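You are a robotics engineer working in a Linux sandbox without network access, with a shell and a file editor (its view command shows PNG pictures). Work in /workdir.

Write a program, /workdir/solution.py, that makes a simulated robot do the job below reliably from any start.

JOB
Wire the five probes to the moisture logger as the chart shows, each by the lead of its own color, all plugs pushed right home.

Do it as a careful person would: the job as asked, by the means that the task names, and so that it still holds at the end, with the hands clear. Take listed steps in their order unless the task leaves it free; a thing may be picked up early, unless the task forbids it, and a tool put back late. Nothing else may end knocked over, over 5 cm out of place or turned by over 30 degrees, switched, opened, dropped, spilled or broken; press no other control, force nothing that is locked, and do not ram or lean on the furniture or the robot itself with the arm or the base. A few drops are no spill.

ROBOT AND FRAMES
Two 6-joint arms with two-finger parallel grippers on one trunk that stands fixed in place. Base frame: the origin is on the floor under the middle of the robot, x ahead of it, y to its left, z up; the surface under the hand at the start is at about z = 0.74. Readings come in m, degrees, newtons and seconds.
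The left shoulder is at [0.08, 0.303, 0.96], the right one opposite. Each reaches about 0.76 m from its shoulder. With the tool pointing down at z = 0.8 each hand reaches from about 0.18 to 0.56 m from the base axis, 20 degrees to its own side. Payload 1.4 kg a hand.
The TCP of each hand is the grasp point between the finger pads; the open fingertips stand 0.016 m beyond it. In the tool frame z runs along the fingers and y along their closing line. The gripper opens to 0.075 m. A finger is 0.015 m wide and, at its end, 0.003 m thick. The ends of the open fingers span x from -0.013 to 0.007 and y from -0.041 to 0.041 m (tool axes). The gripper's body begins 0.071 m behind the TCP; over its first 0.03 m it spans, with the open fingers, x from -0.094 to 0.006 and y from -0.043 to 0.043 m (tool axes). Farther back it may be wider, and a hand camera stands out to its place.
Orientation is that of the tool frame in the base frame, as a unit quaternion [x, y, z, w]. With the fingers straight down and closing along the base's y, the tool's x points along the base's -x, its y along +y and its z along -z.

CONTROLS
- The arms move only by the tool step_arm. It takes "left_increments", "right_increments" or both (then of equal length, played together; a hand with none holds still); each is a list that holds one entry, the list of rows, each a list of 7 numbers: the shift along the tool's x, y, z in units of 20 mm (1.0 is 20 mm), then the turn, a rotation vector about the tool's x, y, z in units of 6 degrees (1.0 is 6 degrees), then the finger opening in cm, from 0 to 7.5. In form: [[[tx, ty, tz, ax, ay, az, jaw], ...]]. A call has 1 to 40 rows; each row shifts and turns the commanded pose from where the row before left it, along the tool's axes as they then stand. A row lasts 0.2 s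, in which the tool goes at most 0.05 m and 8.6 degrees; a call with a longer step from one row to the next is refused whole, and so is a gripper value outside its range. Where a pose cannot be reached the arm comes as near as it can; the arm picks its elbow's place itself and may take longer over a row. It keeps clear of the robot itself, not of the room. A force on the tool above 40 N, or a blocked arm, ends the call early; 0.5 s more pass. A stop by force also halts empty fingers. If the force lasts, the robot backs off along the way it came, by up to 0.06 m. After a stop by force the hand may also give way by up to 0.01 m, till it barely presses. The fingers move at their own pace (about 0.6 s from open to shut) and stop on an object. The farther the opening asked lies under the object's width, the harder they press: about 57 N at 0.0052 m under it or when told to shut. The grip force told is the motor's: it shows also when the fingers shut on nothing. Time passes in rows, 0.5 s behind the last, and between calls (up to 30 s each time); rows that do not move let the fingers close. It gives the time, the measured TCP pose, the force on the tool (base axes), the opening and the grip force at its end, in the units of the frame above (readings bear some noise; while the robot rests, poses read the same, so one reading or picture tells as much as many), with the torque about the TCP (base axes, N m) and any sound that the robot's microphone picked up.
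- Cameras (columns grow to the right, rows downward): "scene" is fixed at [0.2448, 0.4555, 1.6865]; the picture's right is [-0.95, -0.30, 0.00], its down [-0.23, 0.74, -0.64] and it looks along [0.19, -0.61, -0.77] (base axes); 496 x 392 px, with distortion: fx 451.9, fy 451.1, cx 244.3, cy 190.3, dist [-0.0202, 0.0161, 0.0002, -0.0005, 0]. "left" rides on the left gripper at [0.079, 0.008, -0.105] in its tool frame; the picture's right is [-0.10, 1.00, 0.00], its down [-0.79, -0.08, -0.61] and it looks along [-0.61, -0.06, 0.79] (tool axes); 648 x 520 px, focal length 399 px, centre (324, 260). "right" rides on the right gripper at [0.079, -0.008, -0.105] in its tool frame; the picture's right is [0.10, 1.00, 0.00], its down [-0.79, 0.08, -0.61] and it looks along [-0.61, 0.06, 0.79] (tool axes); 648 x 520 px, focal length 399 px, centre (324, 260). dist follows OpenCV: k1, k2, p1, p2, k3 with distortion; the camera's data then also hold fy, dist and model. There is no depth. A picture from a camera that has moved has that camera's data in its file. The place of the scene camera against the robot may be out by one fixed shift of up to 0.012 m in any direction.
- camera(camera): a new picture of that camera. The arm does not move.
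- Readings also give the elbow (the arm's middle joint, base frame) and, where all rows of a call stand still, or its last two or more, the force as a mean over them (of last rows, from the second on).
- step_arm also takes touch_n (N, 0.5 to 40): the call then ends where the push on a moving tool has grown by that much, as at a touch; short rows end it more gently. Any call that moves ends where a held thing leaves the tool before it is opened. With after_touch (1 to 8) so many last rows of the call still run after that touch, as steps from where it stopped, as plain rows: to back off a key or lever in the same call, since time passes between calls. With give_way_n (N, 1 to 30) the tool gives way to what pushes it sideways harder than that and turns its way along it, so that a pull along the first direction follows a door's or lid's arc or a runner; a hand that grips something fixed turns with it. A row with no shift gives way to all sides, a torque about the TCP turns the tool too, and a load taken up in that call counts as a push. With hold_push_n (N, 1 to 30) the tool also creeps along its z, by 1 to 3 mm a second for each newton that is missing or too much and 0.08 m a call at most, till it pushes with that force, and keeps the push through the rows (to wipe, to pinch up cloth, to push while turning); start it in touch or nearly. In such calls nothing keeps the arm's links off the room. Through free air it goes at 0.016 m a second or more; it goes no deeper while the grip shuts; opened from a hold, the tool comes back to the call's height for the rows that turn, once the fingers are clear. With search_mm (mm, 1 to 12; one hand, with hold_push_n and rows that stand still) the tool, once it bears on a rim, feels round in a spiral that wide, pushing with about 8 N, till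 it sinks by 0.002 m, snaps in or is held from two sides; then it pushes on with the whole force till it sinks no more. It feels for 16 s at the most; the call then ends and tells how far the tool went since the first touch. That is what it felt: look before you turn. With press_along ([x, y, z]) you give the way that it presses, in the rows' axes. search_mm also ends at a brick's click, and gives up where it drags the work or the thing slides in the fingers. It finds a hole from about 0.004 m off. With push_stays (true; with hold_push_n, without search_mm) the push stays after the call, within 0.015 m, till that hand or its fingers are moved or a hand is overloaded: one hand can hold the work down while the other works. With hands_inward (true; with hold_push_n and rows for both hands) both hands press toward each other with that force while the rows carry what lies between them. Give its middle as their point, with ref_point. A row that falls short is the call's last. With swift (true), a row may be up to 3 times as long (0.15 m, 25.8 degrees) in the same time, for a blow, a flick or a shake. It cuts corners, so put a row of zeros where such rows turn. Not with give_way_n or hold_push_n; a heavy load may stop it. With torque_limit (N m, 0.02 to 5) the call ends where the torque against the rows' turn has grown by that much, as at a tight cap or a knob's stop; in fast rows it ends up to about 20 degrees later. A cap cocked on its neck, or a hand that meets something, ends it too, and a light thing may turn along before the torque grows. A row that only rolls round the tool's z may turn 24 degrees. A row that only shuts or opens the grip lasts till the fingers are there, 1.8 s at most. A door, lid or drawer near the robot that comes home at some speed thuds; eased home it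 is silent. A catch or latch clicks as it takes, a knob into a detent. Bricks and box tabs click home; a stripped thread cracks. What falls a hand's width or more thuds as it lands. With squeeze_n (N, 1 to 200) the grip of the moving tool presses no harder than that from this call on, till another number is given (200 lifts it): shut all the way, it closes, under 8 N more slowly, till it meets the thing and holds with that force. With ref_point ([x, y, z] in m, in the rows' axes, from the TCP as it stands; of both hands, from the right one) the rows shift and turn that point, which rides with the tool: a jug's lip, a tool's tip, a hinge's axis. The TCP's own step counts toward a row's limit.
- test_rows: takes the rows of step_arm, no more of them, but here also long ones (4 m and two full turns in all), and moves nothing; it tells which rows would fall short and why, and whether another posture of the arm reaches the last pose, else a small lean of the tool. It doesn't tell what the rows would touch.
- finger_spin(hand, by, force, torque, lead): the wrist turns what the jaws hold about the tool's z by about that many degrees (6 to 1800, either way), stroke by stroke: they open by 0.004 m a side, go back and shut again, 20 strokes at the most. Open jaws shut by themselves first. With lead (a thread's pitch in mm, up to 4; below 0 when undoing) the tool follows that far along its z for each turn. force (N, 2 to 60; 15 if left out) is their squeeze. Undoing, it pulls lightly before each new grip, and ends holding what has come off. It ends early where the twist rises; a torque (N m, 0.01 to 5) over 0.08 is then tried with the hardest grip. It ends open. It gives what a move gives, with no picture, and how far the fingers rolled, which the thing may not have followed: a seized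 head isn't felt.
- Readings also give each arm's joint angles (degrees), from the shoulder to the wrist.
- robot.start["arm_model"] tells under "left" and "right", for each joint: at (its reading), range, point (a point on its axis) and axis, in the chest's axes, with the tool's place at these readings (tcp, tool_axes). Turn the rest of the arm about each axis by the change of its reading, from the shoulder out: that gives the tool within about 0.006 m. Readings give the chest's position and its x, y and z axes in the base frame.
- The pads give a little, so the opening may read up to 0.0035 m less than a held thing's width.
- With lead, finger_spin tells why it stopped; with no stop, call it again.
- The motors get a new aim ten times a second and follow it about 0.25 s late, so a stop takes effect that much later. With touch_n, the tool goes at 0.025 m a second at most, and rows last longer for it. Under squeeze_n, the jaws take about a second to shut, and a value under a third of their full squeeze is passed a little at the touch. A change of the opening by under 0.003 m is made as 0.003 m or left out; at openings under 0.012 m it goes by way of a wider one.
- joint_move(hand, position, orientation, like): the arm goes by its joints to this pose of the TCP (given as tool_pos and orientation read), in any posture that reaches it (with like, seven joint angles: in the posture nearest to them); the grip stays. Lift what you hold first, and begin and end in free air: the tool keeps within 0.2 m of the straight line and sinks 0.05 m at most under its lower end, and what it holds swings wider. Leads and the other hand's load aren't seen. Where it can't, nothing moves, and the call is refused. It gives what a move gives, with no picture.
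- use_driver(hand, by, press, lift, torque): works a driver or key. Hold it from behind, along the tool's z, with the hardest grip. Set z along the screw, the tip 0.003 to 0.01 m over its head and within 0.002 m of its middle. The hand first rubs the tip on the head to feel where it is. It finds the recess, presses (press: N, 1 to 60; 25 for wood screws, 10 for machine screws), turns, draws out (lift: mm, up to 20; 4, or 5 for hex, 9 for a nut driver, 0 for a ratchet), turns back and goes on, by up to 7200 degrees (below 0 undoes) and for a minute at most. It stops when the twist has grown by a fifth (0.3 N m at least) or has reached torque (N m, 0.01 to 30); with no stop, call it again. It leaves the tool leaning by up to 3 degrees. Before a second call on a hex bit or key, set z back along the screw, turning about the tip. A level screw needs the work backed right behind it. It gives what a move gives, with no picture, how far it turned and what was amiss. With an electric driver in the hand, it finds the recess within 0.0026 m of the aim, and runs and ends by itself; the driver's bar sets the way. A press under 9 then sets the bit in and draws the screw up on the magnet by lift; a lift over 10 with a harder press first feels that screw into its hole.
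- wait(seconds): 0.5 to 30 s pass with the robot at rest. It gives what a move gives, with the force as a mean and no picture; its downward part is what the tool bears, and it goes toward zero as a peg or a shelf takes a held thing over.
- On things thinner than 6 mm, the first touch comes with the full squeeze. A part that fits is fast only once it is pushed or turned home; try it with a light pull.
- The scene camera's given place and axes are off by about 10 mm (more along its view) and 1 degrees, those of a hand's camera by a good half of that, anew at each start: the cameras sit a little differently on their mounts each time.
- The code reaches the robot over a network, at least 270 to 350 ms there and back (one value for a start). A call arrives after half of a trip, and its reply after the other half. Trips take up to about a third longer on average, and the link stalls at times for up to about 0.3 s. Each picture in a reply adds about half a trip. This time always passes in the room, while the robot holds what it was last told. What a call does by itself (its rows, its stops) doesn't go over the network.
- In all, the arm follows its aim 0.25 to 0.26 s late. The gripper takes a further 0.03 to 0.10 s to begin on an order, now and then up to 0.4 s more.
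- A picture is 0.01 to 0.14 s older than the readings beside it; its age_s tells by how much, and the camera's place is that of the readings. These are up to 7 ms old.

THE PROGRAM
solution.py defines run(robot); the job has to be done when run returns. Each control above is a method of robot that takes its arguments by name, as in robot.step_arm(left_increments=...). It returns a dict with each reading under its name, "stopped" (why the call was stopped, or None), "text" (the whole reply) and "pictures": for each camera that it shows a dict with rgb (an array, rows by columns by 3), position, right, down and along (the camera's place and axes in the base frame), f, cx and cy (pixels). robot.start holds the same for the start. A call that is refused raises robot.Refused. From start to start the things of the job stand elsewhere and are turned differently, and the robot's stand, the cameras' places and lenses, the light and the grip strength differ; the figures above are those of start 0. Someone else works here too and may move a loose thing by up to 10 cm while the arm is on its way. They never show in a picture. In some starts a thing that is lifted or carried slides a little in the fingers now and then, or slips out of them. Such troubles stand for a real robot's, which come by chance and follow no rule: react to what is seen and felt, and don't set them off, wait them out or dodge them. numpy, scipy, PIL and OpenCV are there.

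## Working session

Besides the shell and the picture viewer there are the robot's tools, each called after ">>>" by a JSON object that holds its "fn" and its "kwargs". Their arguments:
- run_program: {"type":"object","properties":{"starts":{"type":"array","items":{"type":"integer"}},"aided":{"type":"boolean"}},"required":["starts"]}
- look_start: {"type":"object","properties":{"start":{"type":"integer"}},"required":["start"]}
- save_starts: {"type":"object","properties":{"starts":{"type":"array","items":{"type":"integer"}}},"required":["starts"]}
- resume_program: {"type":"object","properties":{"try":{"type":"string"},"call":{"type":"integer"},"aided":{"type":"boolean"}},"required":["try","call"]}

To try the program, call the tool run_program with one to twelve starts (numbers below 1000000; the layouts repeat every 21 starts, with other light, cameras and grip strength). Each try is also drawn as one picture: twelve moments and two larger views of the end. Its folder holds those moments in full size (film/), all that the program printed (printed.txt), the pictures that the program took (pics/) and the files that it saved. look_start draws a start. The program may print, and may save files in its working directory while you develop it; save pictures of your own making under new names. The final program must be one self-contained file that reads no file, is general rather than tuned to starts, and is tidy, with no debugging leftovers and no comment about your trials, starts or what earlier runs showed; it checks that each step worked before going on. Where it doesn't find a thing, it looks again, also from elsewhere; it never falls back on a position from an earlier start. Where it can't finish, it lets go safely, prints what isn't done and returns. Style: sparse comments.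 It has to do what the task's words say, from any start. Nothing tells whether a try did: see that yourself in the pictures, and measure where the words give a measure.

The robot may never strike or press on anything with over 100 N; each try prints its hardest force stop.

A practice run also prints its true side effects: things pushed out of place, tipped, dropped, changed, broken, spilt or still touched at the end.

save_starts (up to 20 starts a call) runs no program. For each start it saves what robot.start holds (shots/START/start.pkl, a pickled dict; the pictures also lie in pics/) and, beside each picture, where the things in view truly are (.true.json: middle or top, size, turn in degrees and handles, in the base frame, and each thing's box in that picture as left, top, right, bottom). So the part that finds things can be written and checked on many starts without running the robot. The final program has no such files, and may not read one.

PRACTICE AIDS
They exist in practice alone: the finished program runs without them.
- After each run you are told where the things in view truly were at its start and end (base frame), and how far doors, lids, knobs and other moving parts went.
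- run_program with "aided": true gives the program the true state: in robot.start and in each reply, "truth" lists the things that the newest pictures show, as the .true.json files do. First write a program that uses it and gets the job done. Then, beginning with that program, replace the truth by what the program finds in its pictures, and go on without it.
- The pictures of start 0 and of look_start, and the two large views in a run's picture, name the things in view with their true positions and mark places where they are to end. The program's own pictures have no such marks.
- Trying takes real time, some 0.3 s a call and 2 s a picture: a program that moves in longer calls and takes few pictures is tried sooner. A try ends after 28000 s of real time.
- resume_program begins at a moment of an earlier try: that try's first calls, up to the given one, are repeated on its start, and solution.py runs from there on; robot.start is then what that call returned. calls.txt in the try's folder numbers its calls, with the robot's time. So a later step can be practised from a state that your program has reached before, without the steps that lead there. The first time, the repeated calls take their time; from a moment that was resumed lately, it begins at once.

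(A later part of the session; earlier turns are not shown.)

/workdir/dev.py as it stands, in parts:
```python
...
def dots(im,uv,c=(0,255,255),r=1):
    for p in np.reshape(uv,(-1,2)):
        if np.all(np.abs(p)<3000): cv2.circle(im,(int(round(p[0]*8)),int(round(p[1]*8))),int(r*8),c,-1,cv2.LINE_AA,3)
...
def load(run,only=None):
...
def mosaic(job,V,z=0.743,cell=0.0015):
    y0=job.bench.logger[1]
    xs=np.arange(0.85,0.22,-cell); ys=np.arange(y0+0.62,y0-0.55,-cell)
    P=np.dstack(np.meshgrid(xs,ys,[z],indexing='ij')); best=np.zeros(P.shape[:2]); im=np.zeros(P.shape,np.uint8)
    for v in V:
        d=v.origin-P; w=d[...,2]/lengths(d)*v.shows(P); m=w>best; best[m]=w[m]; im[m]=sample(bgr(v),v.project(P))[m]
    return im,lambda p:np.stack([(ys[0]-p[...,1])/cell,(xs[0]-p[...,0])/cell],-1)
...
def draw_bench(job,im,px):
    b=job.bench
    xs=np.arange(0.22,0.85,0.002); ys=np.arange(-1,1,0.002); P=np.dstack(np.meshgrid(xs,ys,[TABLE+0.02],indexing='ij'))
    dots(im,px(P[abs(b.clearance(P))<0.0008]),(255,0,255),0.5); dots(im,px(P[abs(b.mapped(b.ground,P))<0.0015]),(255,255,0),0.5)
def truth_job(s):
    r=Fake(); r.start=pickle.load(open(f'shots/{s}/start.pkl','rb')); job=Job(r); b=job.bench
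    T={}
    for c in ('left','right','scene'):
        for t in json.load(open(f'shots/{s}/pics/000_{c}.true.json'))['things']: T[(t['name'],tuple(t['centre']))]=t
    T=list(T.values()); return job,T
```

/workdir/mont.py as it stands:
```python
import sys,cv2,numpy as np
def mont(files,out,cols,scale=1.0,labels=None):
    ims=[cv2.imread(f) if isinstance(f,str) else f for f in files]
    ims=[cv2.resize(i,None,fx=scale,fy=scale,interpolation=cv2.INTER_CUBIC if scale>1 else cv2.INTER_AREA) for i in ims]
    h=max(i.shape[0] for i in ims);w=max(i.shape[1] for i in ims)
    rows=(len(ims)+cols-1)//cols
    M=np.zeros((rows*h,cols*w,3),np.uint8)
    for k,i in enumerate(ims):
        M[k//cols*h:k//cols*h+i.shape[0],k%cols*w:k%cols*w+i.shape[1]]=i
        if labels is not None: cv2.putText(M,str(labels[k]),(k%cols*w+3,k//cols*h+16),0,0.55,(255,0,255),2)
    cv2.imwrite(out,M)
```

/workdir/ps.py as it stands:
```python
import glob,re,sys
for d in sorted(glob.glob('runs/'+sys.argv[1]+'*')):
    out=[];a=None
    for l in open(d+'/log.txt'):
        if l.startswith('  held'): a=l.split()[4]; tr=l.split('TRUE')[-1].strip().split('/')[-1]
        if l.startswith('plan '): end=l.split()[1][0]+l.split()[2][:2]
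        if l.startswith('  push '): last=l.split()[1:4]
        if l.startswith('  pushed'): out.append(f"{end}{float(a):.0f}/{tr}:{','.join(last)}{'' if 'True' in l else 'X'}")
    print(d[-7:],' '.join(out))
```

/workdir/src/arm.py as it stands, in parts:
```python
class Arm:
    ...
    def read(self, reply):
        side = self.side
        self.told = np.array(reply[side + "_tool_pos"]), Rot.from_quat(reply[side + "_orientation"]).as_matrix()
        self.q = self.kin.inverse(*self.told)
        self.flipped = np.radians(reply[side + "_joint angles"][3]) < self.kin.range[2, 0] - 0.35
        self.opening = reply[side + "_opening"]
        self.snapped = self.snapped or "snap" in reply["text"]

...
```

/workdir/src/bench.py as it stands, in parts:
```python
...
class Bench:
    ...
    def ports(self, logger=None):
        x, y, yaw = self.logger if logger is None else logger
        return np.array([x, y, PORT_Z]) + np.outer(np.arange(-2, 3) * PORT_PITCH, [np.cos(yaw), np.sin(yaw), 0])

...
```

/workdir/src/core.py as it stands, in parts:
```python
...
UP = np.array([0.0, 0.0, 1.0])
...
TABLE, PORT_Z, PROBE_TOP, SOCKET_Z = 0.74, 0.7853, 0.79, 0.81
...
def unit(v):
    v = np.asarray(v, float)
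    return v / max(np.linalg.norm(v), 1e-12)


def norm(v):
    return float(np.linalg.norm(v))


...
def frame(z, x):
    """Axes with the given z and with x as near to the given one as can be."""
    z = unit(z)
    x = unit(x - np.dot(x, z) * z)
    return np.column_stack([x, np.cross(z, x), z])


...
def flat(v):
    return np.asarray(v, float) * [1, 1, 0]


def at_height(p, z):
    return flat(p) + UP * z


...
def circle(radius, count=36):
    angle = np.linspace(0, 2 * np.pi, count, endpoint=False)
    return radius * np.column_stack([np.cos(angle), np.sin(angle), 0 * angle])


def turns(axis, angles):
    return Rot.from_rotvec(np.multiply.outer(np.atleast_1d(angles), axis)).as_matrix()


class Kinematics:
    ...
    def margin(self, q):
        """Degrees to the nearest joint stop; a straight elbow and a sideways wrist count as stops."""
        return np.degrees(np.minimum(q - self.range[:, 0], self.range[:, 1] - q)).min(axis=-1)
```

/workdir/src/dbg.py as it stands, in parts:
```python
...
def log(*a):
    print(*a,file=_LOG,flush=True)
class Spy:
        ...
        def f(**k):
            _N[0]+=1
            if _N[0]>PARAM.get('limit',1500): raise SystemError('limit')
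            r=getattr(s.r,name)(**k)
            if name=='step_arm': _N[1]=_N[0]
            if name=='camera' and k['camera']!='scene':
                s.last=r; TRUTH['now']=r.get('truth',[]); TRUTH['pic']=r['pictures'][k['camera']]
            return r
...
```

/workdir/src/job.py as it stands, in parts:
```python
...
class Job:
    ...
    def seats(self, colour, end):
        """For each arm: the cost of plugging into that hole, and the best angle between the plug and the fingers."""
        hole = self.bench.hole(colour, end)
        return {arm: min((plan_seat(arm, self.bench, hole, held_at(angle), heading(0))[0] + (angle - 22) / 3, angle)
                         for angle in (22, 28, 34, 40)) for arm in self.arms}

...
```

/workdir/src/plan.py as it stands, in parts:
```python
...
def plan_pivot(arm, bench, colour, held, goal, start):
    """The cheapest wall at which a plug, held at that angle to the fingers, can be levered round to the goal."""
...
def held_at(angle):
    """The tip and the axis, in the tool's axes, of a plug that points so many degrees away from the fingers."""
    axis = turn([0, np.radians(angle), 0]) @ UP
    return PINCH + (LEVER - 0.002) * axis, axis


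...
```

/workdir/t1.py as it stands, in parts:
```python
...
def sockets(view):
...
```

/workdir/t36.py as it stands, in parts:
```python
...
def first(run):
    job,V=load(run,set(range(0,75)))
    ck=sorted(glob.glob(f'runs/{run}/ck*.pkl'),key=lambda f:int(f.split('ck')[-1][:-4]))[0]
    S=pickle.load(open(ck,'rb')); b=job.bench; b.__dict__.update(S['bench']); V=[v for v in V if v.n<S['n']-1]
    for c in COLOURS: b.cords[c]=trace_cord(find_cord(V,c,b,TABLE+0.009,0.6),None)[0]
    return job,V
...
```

```bash
cd /workdir && python3 dg.py 022_start13 022_start15 022_start5 022_start14 | cut -c1-230; sed -n 60,100p dev.py; cat t36.py
```

```text
== runs/022_start13
54 y (422,182>118)(461,208>122)v1 port:17.2 GL[0,-8,0][2,-3,3] put[400,-37] HO
79 y (402,-5>-81)v1 port:3.4 GR[0,0,8][-2,2,1] 86 W 53 51 23 20 HO 22 Ht2...pppppp SEATED
135 y (446,96>37)v1 probe:inf GR[-160,0,-41] unseen
143 y (443,96>38)v1 probe:inf tr0.31 tr0.42 y (444,98>41)v6 probe:inf GLc[0,0,0][3,-1,8] DRAW
181 y (408,82>43)v1 probe:inf GR[180,0,-12][-3,2,2] put[387,-387]
201 y (388,-418>110)v1 probe:3.6 GR[25,0,8][-2,-2,2] 76 W 53 31 27 19 18 18 Ht1...p SEATED
249 b (317,-446>75)(366,-456>72)v1 port:4.1 GR[0,0,15][-2,-1,1] 67 W 44 34 27 22 21 HO 23 H-t3 23 Ht1...pp SEATED
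308 b (408,162>79)v1 probe:inf GL[0,0,0][0,0,5] put[400,-47]
330 b (396,-17>-136)v1 probe:6.7 GR[0,0,-8][0,-2,-2] MISS
347 b (369,-16>-150)v1 probe:6.3 GR[0,0,0][1,2,-2] 82? W 26 23 44 W 34 29 16 21 20 Ht3..p SEATED
397 g (591,-129>90)(639,-128>92)v1 port:13.5 GR[0,-6,0][2,-1,3] 86 W 49? 38? 43? 79 W 47 40 34 28 21 21 HO 22 Ht2...pppppp SEATED
471 g (360,133>81)v1 probe:12.5 GL[0,0,15][-1,-2,2] 67 W 54 54 54 47? 68 W 54 54 54? 70 W 52 54 54 54 54 57 FAILED put[385,-47]
538 sock g (462,21>106)v1 probe:inf tr0.36 tr0.46 g (463,26>105)v6 probe:inf GRc[180,0,0][2,1,8] DRAW
570 g (355,77>-128)v1 probe:12.0 GR[0,0,-8][-3,2,1] 96 W 54 54 49 43 38 49 W 48? 30? 23? 37 39 Ht9.... STOP@643p STOP@645p STOP@647p STOP@649p STOP@651p STOP@653p STOP@655p STOP@657p STOP@659p STOP@661p SEATED
665 r (561,-469>69)(605,-487>68)v1 port:8.7 GR[0,-6,-15][2,-2,2] 103? W 20? 5? 50? 94 93? 94? FAILED put[372,-397] HO
705 r (374,-434>113)v1 port:10.3 GR[0,0,-8][-4,6,4] 93 W 53? 47 23 33 HO 33 Ht2....pppppp SEATED
765 r (361,-594>-95)v1 probe:9.9 GR[12,0,0][1,2,2] 86 W 48 41 25 23 23 Ht1...ppp SEATED
813 w (641,193>77)(681,183>75)v1 port:inf GL[180,16,-12][4,2,5] put[385,-37] HO
838 w (382,-10>-86)v1 port:4.2 GR[0,0,8][-2,1,1] 77 W 54 40 21 20 HO 21 Ht3...pppppp SEATED
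896 w (358,-567>-81)v1 probe:5.0 GR[25,0,15][-3,2,1] 68 W 49 35 26 16 17 18 Ht2....p SEATED
== runs/022_start15
57 y (312,717>78)(355,706>78)v1 port:inf GL[180,0,-12][1,-1,3] put[378,462] HO
79 y (374,492>-56)v1 port:2.5 GL[0,0,15][-2,0,4] 67 W 51 43 30 20 17 HO 19 Ht3...pppppp SEATED
139 y (369,-13>-81)v1 probe:4.6 GL[25,0,15][-3,-1,2] 69 W 41 32 24 22 24 Ht2..ppp SEATED
187 b (318,81>61)(360,57>59)v1 port:4.0 GL[0,0,15][-1,-3,1] 67 W 48 44 29 21 20 HO 22 Ht3.....pppppp SEATED
257 b v1 probe:inf tr0.33 tr0.44 b (344,682>88)v6 probe:8.3 GL[-25,0,8][-1,2,4] 78 W 49 44 29 19 19 19 Ht0..p SEATED
313 g (583,388>95)(629,394>96)v1 port:8.8 GL[0,-6,-8][3,-1,5] 95? W 41? 40? 41 93 W 54 53? 52? 69 W 39 25 33 HO 34 Ht4....pppppp SEATED
401 g (338,668>85)v1 probe:7.3 GL[-25,0,22][0,2,4] 62 W 42 35 24 23 23 Ht1..pppp STOP@443pp SEATED
448 r (594,89>91)(641,94>96)v1 port:12.6 GL[0,-12,-15][0,5,4] 104? W 51? 23? 43? 56 56? 53? FAILED put[368,121] HO
488 r (371,88>117)v1 port:3.2 GL[0,0,15][-1,-2,1] 67 W 51 45 28 17 13 HO 14 Ht2...pppppp SEATED
545 r v1 probe:inf tr0.38 tr0.44 r (390,-60>-86)v6 probe:5.0 GL[25,0,8][-2,-3,1] 77 W 20? 30? 24? 31 29 Ht4.....p SEATED
613 w (616,663>107)(572,647>109)v2 port:inf GL[0,-31,12][-2,0,1] put[368,121] HO STOP@636 ! LOST
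639 w (373,85>45)v3 port:4.6 GL[0,0,15][-2,-1,2] 70 W 54? 50 29? 28 HO 28 Ht3...pppppp SEATED
698 w (388,-40>-82)v1 probe:5.4 GL[25,0,15][-3,2,2] 70 W 33? 52? 45 40 37? 12 12 13 FAILED put[368,131]
744 w (388,43>-157)v1 probe:7.9 GL[0,0,0][0,-1,4] 85 W 34? 54? 7? 56 W 42? 38? 48? 32 34 Ht3..pp STOP@797p STOP@799p STOP@801pp SEATED
== runs/022_start5
55 y (373,117>101)(420,128>98)v1 port:10.0 GR[-12,0,0][0,0,0] 87 W 50 37 26 21 HO 23 Ht1......pp SEATED
123 y (369,66>98)v1 probe:3.2 GR[-12,0,15][-2,0,0] 68 W 45 39 29 15 13 12 Ht1...pppp SEATED
180 b (376,-493>108)(421,-478>107)v1 port:4.5 GR[0,0,8][0,1,2] 79 W 50 37 21 17 HO 19 Ht2.....pppppp SEATED
249 b (483,193>76)v1 probe:inf GL[160,0,0] unseen
255 b (485,195>77)v1 probe:inf tr0.29 tr0.46 b (485,194>79)v6 probe:inf GLc[0,0,12][-3,0,3] DRAW
290 b (331,171>177)v1 probe:inf GL[0,0,0][1,0,4] put[430,-57]
310 logger b (439,-37>-90)v1 probe:inf GR[0,8,0][0,3,0] put[433,-64]
330 b (434,-30>-91)v1 probe:inf GR[0,8,0][-1,0,0] put[433,-64]
348 b (433,-36>-88)v1 probe:inf GR[0,8,0][-1,0,0] put[433,-64]
366 g (685,-96>64)v2 port:inf GR[160,24,-41][1,-3,0] MISS
383 g (689,-95>69)v1 port:inf tr0.31 g (690,-96>73)(643,-83>66)v3 port:inf GRc[180,8,-24][1,-2,3] HO
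412 g (448,74>93)v1 port:inf tr0.39 g (449,75>92)(538,223>41)v3 port:23.0 GL[-25,0,-15][2,0,4] 101? W 27? 27? 28? 99 W 17? 31? 5? 100 99 W 54? 29? 32? 101? 27 HO 102? 101 FAILED put[404,-53] HO
494 sock g (400,-27>-84)v1 port:22.4 GL[180,0,0][3,2,2] MISS
509 g (396,-30>-89)v1 port:41.1 logger tr0.12 tr0.16 tr0.25 g (394,-29>-85)(656,201>-20)v9 port:41.2 GL[180,0,-33][1,3,1] put[404,-45] HO
553 g (399,-11>-60)v1 port:inf tr0.14 tr0.15 tr0.26 g (397,-6>-57)(635,148>-30)v9 port:5.5 GR[0,0,15][-3,1,-1] 71 W 46 20? 17? 21 HO 21 Ht3...pppppp SEATED
634 g (420,148>60)v1 probe:inf GL[180,16,-24] unseen
641 g (420,149>60)v1 probe:inf tr0.26 tr0.46 g (429,150>58)v6 probe:inf GLc[0,0,0][-1,1,5] DRAW
676 g (640,80>16)v1 probe:inf GL[160,8,-41] ! replan 6.9 ! replan 9.5[3,-2,1] put[404,-55]
696 g (452,-16>-25)v1 probe:8.4 GR[0,6,22][-1,1,0] 60 W 21? 20? 18? 32 30 Ht4....pp STOP@753p STOP@755p STOP@757pp SEATED
762 r (628,-489>86)(675,-489>91)v1 port:inf GR[0,-16,-24] unseen
766 r (622,-487>87)(668,-486>89)v1 port:inf GR[0,-24,-24][2,2,1] put[425,-385] HO
788 r (420,-422>59)v1 port:2.7 GR[0,0,15][-2,-4,2] 68 W 39 29 16 14 HO 17 16 Ht1...p SEATED
840 r (463,-556>-82)v1 probe:inf GR[180,0,0][0,0,2] put[395,-394]
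859 r (449,-388>92)v1 probe:inf GR[0,-8,0][-1,-2,3] put[395,-394]
879 r (411,-395>104)v1 probe:inf GR[0,0,0][0,-3,4] put[395,-394]
898 r (416,-409>122)v1 probe:inf GR[0,0,-12] unseen[3,-2,3] put[395,-394]
917 r (423,-415>131)v1 probe:inf GR[0,0,-12] unseen[0,2,4] put[395,-394]
936 r (423,-412>128)v1 probe:inf GR[0,0,-12] unseen[3,-1,3] put[395,-394]
955 w (713,84>61)(756,61>62)v1 port:inf GL[-160,31,-41][0,-3,1] MISS REACH@971
973 w (721,85>58)(760,63>61)v1 port:inf tr0.42 w (714,86>57)(752,65>61)v3 port:inf GL[-160,31,-41][1,-3,0] MISS
994 w (724,88>61)(759,63>62)v1 port:inf tr0.46 w (718,90>60)(752,65>59)v3 port:inf GL[-160,31,-41][0,-2,1] MISS REACH@1015
1017 w (731,85>56)(760,62>61)v1 port:inf tr0.39 w (724,87>54)(752,65>62)v3 port:inf GL[-160,31,-41][-1,-2,0] MISS REACH@1037
1039 w (728,85>55)(755,64>63)v1 port:inf tr0.37 w (725,85>55)(752,65>61)v3 port:inf GL[-160,31,-41][0,-2,0] MISS REACH@1059
1061 w (728,85>56)(754,64>62)v1 port:inf tr0.46 w (726,87>54)(752,66>61)v3 port:inf GL[-160,31,-41][0,-3,0] MISS
== runs/022_start14
54 y (406,135>87)(455,132>81)v1 port:10.1 GR[-25,0,15][-2,3,2] 68 W 42 30 25 22 HO 24 Ht1....pp SEATED
117 y (476,-495>-88)v1 probe:3.5 GR[0,6,8][1,-2,5] 74 W 49 39 43 2 0 FAILED put NONE
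150 y (446,-421>141)v2 probe:4.7 GR[25,0,8][-3,0,5] 74? W 46 30 18 17 18 Ht8..ppppppppppppp STOP@203p STOP@205p 18? 16? 44? FAILED put[413,-381]
219 y (438,-414>112)v1 probe:1.3 GR[0,0,8][-3,-1,5] 90? W 19? 20? 18? 13? 35? 11? FAILED put[398,-382]
258 y (442,-396>146)v1 probe:6.9 GR[0,0,-8] unseen
262 y (441,-396>146)v1 probe:22.1 tr0.4 y (443,-398>142)v3 probe:22.6 GR[0,0,0][0,0,6] put[398,-382]
288 y (432,-388>139)v1 probe:26.1 tr0.24 tr0.4 y (432,-386>142)v6 probe:26.2 GRc[180,0,0][-3,1,4] DRAW
319 y (417,-501>-157)v1 probe:2.1 GR[0,0,8][-2,-1,-8] MISS
333 y (418,-502>-156)v1 probe:22.2 tr0.26 tr0.46 y (419,-503>-156)v6 probe:22.2 GR[0,0,0][0,-1,-7] MISS
359 y (421,-505>-152)v1 probe:42.2 tr0.28 tr0.42 y (420,-505>-158)v6 probe:42.2 GRc[0,-8,-36][5,-2,3] DRAW
390 b (414,-394>133)(420,-480>-127)v1 port:2.7 GR[0,0,8][-2,0,5] 74 W 49 50? 35? 37 W 38 W 40 HO 42 H-t1 40 H-t3 39 H-t4 40 H-t1 41 39 H-t3 37 H-t2 39 H-t1 39 H-t0 42 FAILED put[443,-391] HO
480 b v1 port:inf tr0.03 logger logger tr0.15 tr0.43 b (483,-508>-76)(626,-756>-44)v9 port:inf GR[140,0,-24] unseen
502 b (627,-754>-41)v2 port:inf tr0.13 tr0.21 tr0.42 b (625,-756>-43)v9 port:inf GRc[0,0,-24][3,-1,6] HO
547 b (422,-6>-15)(444,7>87)v1 port:15.5 GR[0,0,22][-2,-3,1] 76 W 54 54 52 36 29 29 HO logger 30 H-t1 30 Ht2...p SEATED
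604 b (473,-67>68)v1 probe:13.7 GR[-25,-6,8][-2,1,4] 75 W 43? 31? 20? 19 19 19 FAILED put[460,-231]
647 b (441,-229>168)v1 probe:5.4 GR[0,0,0][-2,-3,1] 82 W 54 52 52 51 52 70 W 40 32 31 33 Ht5..pppppp SEATED
707 g (668,-132>70)(712,-150>66)v1 port:inf GR[180,24,-41][6,0,-1] MISS
722 g (667,-132>69)(707,-148>62)v1 port:inf tr0.3 g (666,-135>67)(706,-151>60)v3 port:inf GRc[0,0,-44] unseen
732 g (667,-132>61)(708,-149>59)v1 port:inf GR[160,24,-24][0,2,-2] STOP@745 MISS
749 g (670,-131>69)(706,-148>53)v1 port:inf tr0.27 g (667,-130>68)(706,-146>60)v3 port:inf GRc[180,0,-44] unseen[2,1,0] MISS
769 g (669,-132>66)(710,-148>59)v1 port:inf tr0.13 tr0.19 tr0.29 g (668,-134>66)(707,-150>62)v9 port:inf GRc[180,15,-24][4,3,3] MISS
807 g (669,-132>63)(710,-148>64)v1 port:inf tr0.09 tr0.22 tr0.4 g (667,-130>67)(706,-146>62)v9 port:inf GRc[180,8,-24] unseen
834 r (661,-468>73)(707,-482>71)v1 port:inf GR[180,24,-12][3,2,2] put[447,-219] HO
860 logger r (443,-190>-41)v1 port:4.1 GR[0,0,22][-3,2,3] 61 W 48 34 27 20? 20 HO 20 Ht1...p SEATED
912 r (467,-163>93)v1 probe:1.6 GR[0,0,8][-3,0,5] 75 W 30 29 44 32 18 14 14 14 FAILED put[426,-223]
954 r (464,-210>-148)v1 probe:4.2 GR[0,0,-8] unseen
958 r (461,-208>-141)v1 probe:24.2 tr0.12 logger tr0.44 r (455,-202>-120)v6 probe:21.3 GRc[180,0,0][0,0,8] DRAW
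988 r v1 probe:inf logger tr0.25 tr0.44 r (421,-249>-137)v6 probe:3.6 GR[-25,0,8][-1,0,4] 80 W 52 46 41 30 13? 14 14 13 FAILED put[424,-223]
1041 r (468,-206>-160)v1 probe:24.5 tr0.12 logger tr0.42 r (468,-205>20)v6 probe:inf GR[180,0,-12][1,0,5] put[439,-232]
1072 logger r (411,-195>148)v1 probe:3.9 GR[0,0,0][0,0,5] 82 W 49 46 40 47 43 69 W 48 43 33 25 27 32 27 Ht7.................ppppp SEATED
1214 w (593,252>79)(640,243>80)v1 port:inf GL[180,8,0][-4,0,4] put[457,-217] HO
1238 w (465,-180>-72)v1 port:4.7 GR[0,0,15][-3,1,3] 67 W 48 32 20 18 HO 19 Ht1....ppp SEATED
1302 w (445,-136>93)v1 probe:4.0 GR[0,0,15][-3,-1,4] 67 W 48 52 37 44? 27 27 Ht1...p SEATED
    T={}
    for c in ('left','right','scene'):
        for t in json.load(open(f'shots/{s}/pics/000_{c}.true.json'))['things']: T[(t['name'],tuple(t['centre']))]=t
    T=list(T.values()); return job,T
from dev import *
import re
def first(run):
    job,V=load(run,set(range(0,75)))
    ck=sorted(glob.glob(f'runs/{run}/ck*.pkl'),key=lambda f:int(f.split('ck')[-1][:-4]))[0]
    S=pickle.load(open(ck,'rb')); b=job.bench; b.__dict__.update(S['bench']); V=[v for v in V if v.n<S['n']-1]
    for c in COLOURS: b.cords[c]=trace_cord(find_cord(V,c,b,TABLE+0.009,0.6),None)[0]
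    return job,V
if __name__=='__main__':
  ims=[]
  for run in sys.argv[1:]:
    job,V=first(run); b=job.bench
    im,px=mosaic(job,V); draw_bench(job,im,px)
    for c in ("yellow", "blue", "green", "red", "white"):
        seats={a:cost for a,(cost,_) in job.seats(c,'port',heading(0)).items()}
        res=[]
        for a in job.arms:
            t=time.time(); g=min([plan_grasp(a,b,one_rod(*pl),PLUG_RADIUS,PLUG_ANGLES) for pl in b.plugs[c]]+[Grasp(np.inf)],key=lambda g:g.cost)
            if g.arm is None: continue
            L=plan_lay(a,b,c,gripped(g),seats)
            if L.poses:
                print(run,c,a.side,'grasp',round(g.cost,1),'angle',round(angle_of(gripped(g))),'lay',round(L.cost,1),'roll',np.degrees(L.roll).round(),'A',L.line[0,:2]*1000,'B',L.line[-1,:2]*1000,'top',L.poses[0][0]*1000,'lean',np.degrees(np.arccos(-L.poses[0][1][2,2])).round(),round(time.time()-t,1))
                res.append((g.cost+L.cost,L))
        if res:
            L=min(res,key=lambda r:r[0])[1]; dots(im,px(L.line),BGR[c],2); dots(im,px(np.array([p for p,_ in L.poses])),BGR[c],0.8)
        b.expect(c); b.seated|={(c,'port'),(c,'probe')}
    ims.append(im[60:])
  mont(ims,'v/a.png',2,0.8,sys.argv[1:])
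```

```bash
cd /workdir && cat > t40.py <<'E'
from t36 import *
ims=[]
for run in sys.argv[1:]:
    job,V=first(run); b=job.bench
    im,px=mosaic(job,V); draw_bench(job,im,px)
    for a in job.arms:
        for r in (0.55,0.62,0.70): dots(im,px(a.base+circle(r,200)),(0,0,255) if a.sign>0 else (255,0,0),0.6)
    ims.append(im[:330,60:720])
mont(ims,'v/a.png',2,1.0,sys.argv[1:])
E
python3 t40.py 022_start5 022_start9 022_start11 022_start14; cat mont.py
```

```text
import sys,cv2,numpy as np
def mont(files,out,cols,scale=1.0,labels=None):
    ims=[cv2.imread(f) if isinstance(f,str) else f for f in files]
    ims=[cv2.resize(i,None,fx=scale,fy=scale,interpolation=cv2.INTER_CUBIC if scale>1 else cv2.INTER_AREA) for i in ims]
    h=max(i.shape[0] for i in ims);w=max(i.shape[1] for i in ims)
    rows=(len(ims)+cols-1)//cols
    M=np.zeros((rows*h,cols*w,3),np.uint8)
    for k,i in enumerate(ims):
        M[k//cols*h:k//cols*h+i.shape[0],k%cols*w:k%cols*w+i.shape[1]]=i
        if labels is not None: cv2.putText(M,str(labels[k]),(k%cols*w+3,k//cols*h+16),0,0.55,(255,0,255),2)
    cv2.imwrite(out,M)
```

View /workdir/v/a.png

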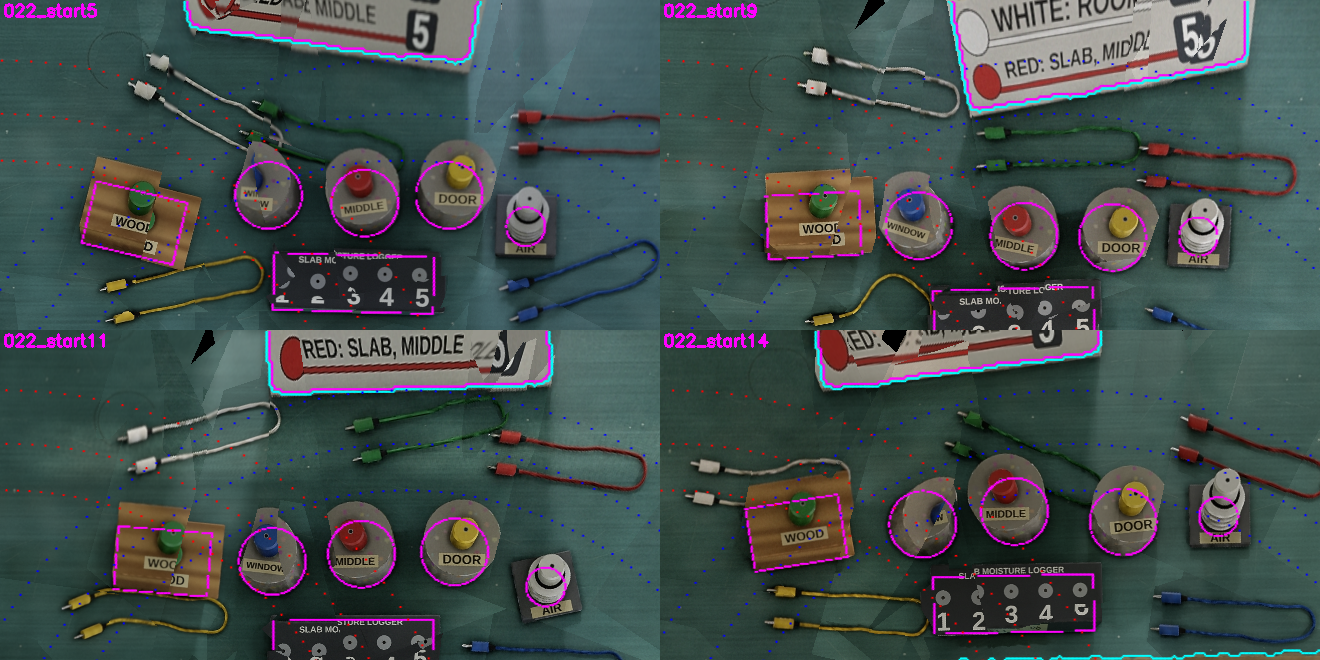

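```bash
cd /workdir && python3 ps.py 022 | cut -c1-150 | awk 'NR%1==0' | head -90; sed -n 100,130p dev.py; cat t39.py | head -20
```

```text
start10 ypo22/20:24,-3,0 ypr32/36:16,0,0 bpo21/22:22,0,0 bpr18/16:19,0,0 gpo18/18:19,0,0 gpr46/51:36,0,0X rpo15/16:16,0,0 rpr23/23:19,0,0
start11 ypo21/21:19,0,0 ypr21/22:22,0,0 bpo17/22:24,-3,0 bpr26/27:24,-3,0 gpo24/30:24,-3,0 gpr38/42:24,-6,0 rpo20/22:24,0,3 rpr13/14:25,0,0
start12 ypo22/29:24,3,0 ypr24/24:22,0,0 bpo18/18:22,0,0 gpo30/28:24,-3,0 gpr38/39:36,0,0X
start13 ypo22/22:24,-3,0 ypr18/19:16,0,0 bpo24/24:19,0,0 bpr20/24:16,0,0 gpo22/21:24,-3,0 gpr39/46:24,-6,0 rpo34/35:24,-3,0 rpr23/24:22,0,0 wpo21/23:2
start14 ypo24/24:19,0,0 ypr18/26:36,0,0X bpo30/32:16,0,0 bpr34/34:24,-3,0 rpo20/20:16,0,0 rpr28/38:24,3,0 wpo19/19:22,0,0 wpr27/28:16,0,0
start15 ypo19/20:24,-3,0 ypr24/24:22,0,0 bpo22/23:24,-3,0 bpr19/19:16,0,0 gpo34/36:24,-3,0 gpr23/22:24,-3,0 rpo14/16:24,-3,0 rpr30/34:16,0,0 wpo28/31:
start16 ypo21/21:24,-3,0 ypr38/37:24,-3,0 bpo23/24:24,-3,0 bpr42/46:24,-3,0 gpo22/24:24,-3,0 wpo23/22:16,0,0
start17 ypo20/20:24,-3,0 ypr21/24:19,0,0 bpo14/15:24,-3,0 bpr22/24:24,-3,0 gpo24/22:24,0,-3 gpr27/30:19,0,0 rpo20/20:24,-3,0 rpr24/25:24,-3,0 wpo17/16
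_start5 ypo23/22:19,0,0 ypr12/14:25,0,0 bpo19/19:24,-3,0 gpo21/24:24,-3,0 gpr30/36:24,-3,0 rpo16/18:16,0,0
_start9 ypo26/26:19,0,0 ypr20/24:22,0,0 bpo24/24:25,0,0 bpr26/27:24,-3,0 gpo23/22:16,0,0 gpr27/26:16,0,0 rpo8/7:24,-3,0 rpr16/18:19,0,0
from dev import *
job,T=truth_job(0)
for a in job.arms: print(a.side,a.base,np.degrees(a.kin.range).round(0).T, np.abs(a.kin.links), a.kin.wrist)
a=job.arms[1]
for lean in range(0,91,10):
    out=[]
    for roll in (0,90):
        r=np.arange(0.3,0.9,0.002); P=a.base+np.outer(r,[1,0,0])+(TABLE+0.002)*UP
        R=a.upright(P[0],turn(UP*np.radians(roll))@np.array([-1.,0,0]),lean)
        q=a.joints(P-0.016*R[:,2],R); m=a.kin.margin(q)
        out.append((r[m>2].max().round(3),r[m>10].max().round(3)) if (m>10).any() else None)
    print(lean,out)
for s in range(21):
    job,T=truth_job(s); line=''
    for c in ('green','red','white'):
        P=[t for t in T if t['name']==c+' probe plug']
        best=None
        for t in P:
            ce=np.array(t['centre']); 
        line+=f' {c[0]}:'+' '.join('(%d,%d>%d)'%(t['centre'][0]*1000,t['centre'][1]*1000,t['yaw']) for t in P)
```

```bash
cd /workdir && cat > t41.py <<'E'
from dev import *
for s in range(21):
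    job,T=truth_job(s); b=job.bench
    N={t['name']:t for t in T}
    if s==0: print([ (k,v['centre']) for k,v in N.items() if 'plug' not in k and 'lead' not in k])
    line=f'{s:2d} '
    lg=[t for t in T if 'logger' in t['name']]
    line+=' L%s'%(np.array(lg[0]['centre'][:2])*1000).round() if lg else ''
    for k,t in N.items():
        if 'plug' in k or 'lead' in k or 'logger' in k or 'chart' in k: continue
        hole=at_height(np.array(t['centre']),SOCKET_Z); res=[]
        for a in job.arms:
            best=None
            for al in range(10,56,2):
                plug=held_at(al)
                upright = frame(-UP, unit(a.base - flat(hole))) @ frame(plug[1], np.array([1.0, 0, 0])).T
                R = turns(UP, np.radians(np.arange(-100,101,10))) @ upright
                p = hole - R @ plug[0]
                m=np.minimum(a.margin(p+0.025*UP,R),a.margin(p-0.04*UP,R))
                if m.max()>2: best=al; break
            res.append(best)
        r=[norm(flat(hole)-a.base) for a in job.arms]
        line+=f' | {k[:9]} {min(r)*1000:.0f} '+'/'.join(str(x) if x else '-' for x in res)
    print(line)
E
python3 t41.py | cut -c1-260
```

```text
[('moisture logger', [0.379, -0.265, 0.762])]
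 0  L[ 379. -265.]
 1  | air probe 453 -/10 | door slab 449 -/10
 2  L[ 386. -266.] | long waln 415 10/-
 3  L[ 378. -220.]
 4  L[ 375. -220.]
 5  | air probe 496 -/10
 6  L[ 426. -216.]
 7  L[ 380. -231.]
 8  L[ 378. -213.]
 9  L[ 378. -230.]
10  L[ 380. -260.] | door slab 467 -/10
11  L[ 375. -220.] | door slab 465 -/10
12  L[ 437. -208.]
13  L[ 375. -220.]
14  L[ 425. -220.]
15  | air probe 546 22/20
16  L[ 379. -223.]
17  L[379. 293.]
18  L[ 376. -226.] | door slab 451 -/10 | middle sl 466 -/10
19  L[ 381. -232.]
20  L[ 382. -218.]
```

```bash
cd /workdir && cat > t41.py <<'E'
from dev import *
job,T=truth_job(0)
done=set()
for d in sorted(glob.glob('runs/02*_start*')+glob.glob('runs/01[89]*_start*'),reverse=True):
    s=int(d.split('start')[1])%21; cks=sorted(glob.glob(d+'/ck*.pkl'),key=lambda f:int(f.split('ck')[-1][:-4]))
    if s in done or not cks: continue
    try: S=pickle.load(open(cks[0],'rb'))
    except Exception as e: continue
    done.add(s); B=S['bench']; line=f'{s:2d} {d[5:8]} L{(B["logger"][:2]*1000).round()}'
    for k,hole in B['sockets'].items():
        res=[]
        for a in job.arms:
            best=None
            for al in range(10,56,2):
                plug=held_at(al)
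                upright = frame(-UP, unit(a.base - flat(hole))) @ frame(plug[1], np.array([1.0, 0, 0])).T
                R = turns(UP, np.radians(np.arange(-100,101,10))) @ upright
                p = hole - R @ plug[0]
                m=np.minimum(a.margin(p+0.025*UP,R),a.margin(p-0.04*UP,R))
                if m.max()>2: best=al; break
            res.append(best)
        r=[norm(flat(hole)-a.base) for a in job.arms]
        line+=f' | {k[0]} {min(r)*1000:.0f} '+'/'.join(str(x) if x else '-' for x in res)
    print(line)
E
python3 t41.py | sort -n | cut -c1-260; ls runs | cut -c1-3 | uniq -c | tr '\n' ' '
```

```text
 0 021 L[ 376. -269.] | b 464 40/10 | g 528 16/20 | y 446 -/10 | w 499 -/10 | r 452 -/10
 1 021 L[ 384. -212.] | b 495 26/10 | g 487 10/32 | y 442 -/10 | w 448 -/10 | r 447 50/10
 2 021 L[ 385. -276.] | b 465 36/10 | g 520 14/24 | y 453 -/10 | w 506 -/12 | r 433 -/10
 3 021 L[ 385. -222.] | b 503 26/12 | g 489 10/32 | y 453 -/10 | w 489 -/10 | r 442 48/10
 4 021 L[ 370. -219.] | b 486 30/10 | g 498 10/26 | y 444 -/10 | w 483 -/10 | r 443 54/10
 5 022 L[ 430. -228.] | b 536 40/18 | g 498 10/34 | y 503 -/12 | w 487 -/10 | r 489 -/10
 6 021 L[ 427. -223.] | b 524 36/16 | g 533 18/36 | y 498 -/10 | w 508 -/12 | r 500 -/10
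 7 021 L[ 378. -225.] | b 489 28/10 | g 512 14/28 | y 447 -/10 | w 483 -/10 | r 444 52/10
 8 021 L[ 386. -213.] | b 497 30/10 | g 511 12/36 | y 449 -/10 | w 492 -/10 | r 456 54/10
 9 022 L[ 379. -239.] | b 496 32/10 | g 512 14/28 | y 443 -/10 | w 486 -/10 | r 439 -/10
10 022 L[ 390. -261.] | b 488 32/10 | g 502 12/26 | y 474 -/10 | w 511 -/14 | r 457 -/10
11 022 L[ 377. -221.] | b 487 32/10 | g 502 10/26 | y 463 -/10 | w 456 -/10 | r 460 -/10
12 022 L[ 434. -206.] | b 549 34/22 | g 518 14/38 | y 499 -/10 | w 532 -/18 | r 500 -/10
13 022 L[ 375. -218.] | b 488 28/10 | g 514 14/28 | y 455 -/10 | w 465 -/10 | r 447 52/10
14 022 L[ 444. -211.] | b 548 38/22 | g 520 16/42 | y 509 -/12 | w 555 -/22 | r 526 -/16
15 022 L[377. 302.] | b 460 10/- | g 527 16/- | y 458 10/38 | w 541 20/20 | r 439 10/-
16 022 L[ 376. -217.] | b 500 32/10 | g 484 10/30 | y 454 -/10 | w 460 -/10 | r 446 54/10
17 022 L[378. 292.] | b 445 10/- | g 529 18/- | y 474 10/36 | w 499 14/10 | r 448 10/-
      1 003       1 004       2 005       1 006       4 007       3 008       1 009       1 010      10 011       8 012       2 013       3 014       6 015       3 016       1 017       4 018       4 019      10 020      10 021      10 022 
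```

```bash
cd /workdir && awk '/CHECKPOINT 330/,/CHECKPOINT 348/' runs/022_start5/log.txt | grep -v '^#' | cut -c1-170 | head -12; awk '/CHECKPOINT 879/,/CHECKPOINT 898/' runs/022_start5/log.txt | grep -v '^#' | cut -c1-170 | head -8; grep -h 'LOGGER\|SOCKET' runs/022_start5/log.txt; cat > t42.py <<'E'
from t36 import *
import dev
for run,n,c in (('022_start5',330,'blue'),('022_start5',879,'red')):
    job,V=load(run,set()); b=job.bench; b.__dict__.update(pickle.load(open(f'runs/{run}/ck{n}.pkl','rb'))['bench'])
    print(b.logger,b.sockets[c],b.seated,job.seats(c,'probe'))
    a=job.arms[1]; print(plan_pivot(a,b,c,80,28,b.ports()[0]))
# planned against real landing of the trailing plug
for d in sorted(glob.glob('runs/022_start*')):
    L=open(d+'/log.txt').read().split('\n'); out=''
    for i,l in enumerate(L):
        if l.startswith('SEATED') and 'port' in l:
            h=[m for m in L[:i] if m.startswith('hoist')][-1]; A,B=[np.array(x.split(),float) for x in re.findall(r'\[([^\]]*)\]',h)[:2]]
            o=unit(B-A); hole=A-270*o
            loc=[m for m in L[i:i+120] if m.startswith('located') and '[' in m.split('TRUE')[0]]
            if not loc: out+=' none'; continue
            P=re.findall(r'\[([^\]]*)\]\[([^\]]*)\]',loc[0].split('TRUE')[0])[0]; p=np.array(P[0].split(),float); ax=np.r_[np.array(P[1].split(),float),0]
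            s=np.sign(o[1]); n=np.cross(UP,o)*s
            out+=f" {l.split()[1][0]}{'+' if s>0 else '-'}({(p-hole)@o:.0f},{(p-hole)@n:.0f},{np.degrees(np.arctan2(ax@n,ax@o)):.0f})"
    print(d[-7:],out)
E
python3 t42.py
```

```text
CHECKPOINT 330
  lid 332 0.37 [-6.5 -2.6] share 0.27
  lid wide 0.36 [-6.5 -2.6] 0
located blue [434.1 -30.8 746.5][  -2.9 -100. ] 1 views TRUE [439.3 -42.6 747. ]90 [ 437.3 -145.6  797. ]0
    option right [434.1 -30.8 746.5] seat 1.0 22 grasp 1.3 all inf
plan blue probe inf
  by plug left [434.1 -30.8 746.5] 0.6 6.2
  by plug right [434.1 -30.8 746.5] 0.4 5.9
grasp right 0.0065 [434.1 -30.8 746.5] cost 0.4 [-0.  8.  0.] 0.031
  seen 335 (array([-0.7, -1.9,  0. ]), array([  -0., -100.]))
  seen 337 (array([-0.5,  1.3,  0. ]), array([   0.2, -100. ]))
  off [-0.8  0.1  0.5]
CHECKPOINT 879
  lid 881 0.55 [-0.8 -2.9] share 0.52
located red [ 411.8 -395.4  746.5][-25.3  96.7] 1 views TRUE [ 414.7 -391.7  750. ]70 [ 432.7 -315.7  797. ]0
    option right [ 411.8 -395.4  746.5] seat 0.2 22 grasp 0.8 all inf
plan red probe inf
  by plug right [ 411.8 -395.4  746.5] 0.0 6.7
grasp right 0.0065 [ 411.8 -395.4  746.5] cost 0.0 [-0.  0.  0.] 0.031
  seen 884 (array([-0.3, -4.4,  0. ]), array([-18.7,  98.2]))
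  LOGGER MOVED [  433.3  -234.7 -1597.9]
  SOCKET MOVED 496 green [478.5 108.4 810. ]
  LOGGER MOVED [  433.7  -225.8 -1597.9]
[ 0.4 -0.2 -1.6] [ 0.6 -0.1  0.8] {('blue', 'port'), ('yellow', 'port'), ('yellow', 'probe')} {<dev.Arm object at 0x7f838552fa10>: (np.float64(inf), 22), <dev.Arm object at 0x7f83855a2fd0>: (np.float64(1.018423248797749), 22)}
(np.float64(0.2947269923166186), (array([ 0.4, -0.1,  0.8]), array([-0., -1.,  0.])))
[ 0.4 -0.2 -1.6] [ 0.5 -0.2  0.8] {('blue', 'port'), ('green', 'port'), ('green', 'probe'), ('red', 'port'), ('yellow', 'port'), ('yellow', 'probe')} {<dev.Arm object at 0x7f83855a39d0>: (np.float64(inf), 22), <dev.Arm object at 0x7f8384fadcd0>: (np.float64(0.15786356659009337), 22)}
(np.float64(0.2947269923166186), (array([ 0.4, -0.1,  0.8]), array([-0., -1.,  0.])))
start10  y+(296,-12,-12) b+(289,5,-7) g+(308,20,-12) r-(303,6,-0)
start11  y+(334,-66,-37) b+(272,-29,-7) g+(371,-22,-10) r-(303,22,-1)
start12  y+(276,16,19) b+(291,-4,172) g-(287,-15,10)
start13  y+(316,-60,-51) b+(290,-24,-9) g+(305,25,-7) r-(286,15,6) w-(305,6,-11)
start14  y-(285,-23,0) b+(232,-39,-25) r+(324,-32,5) w+(305,-4,5)
start15  y-(315,8,-8) b+(290,27,-1) g+(321,35,-5) r-(272,2,-1) w-(297,-9,-7)
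start16  y+(242,16,-29) b+(270,0,-13) g+(276,-32,-14) w-(305,1,9)
start17  y+(315,8,-3) b+(287,-16,-8) g+(314,30,5) r-(249,-28,-74) w-(240,-35,-20)
_start5  y+(299,29,3) b+(326,-74,-17) g+(327,-32,-37) r-(239,-41,-9)
_start9  y+(296,-22,-12) b+(278,14,-1) g+(296,13,-3) r-(300,-5,-8)
```

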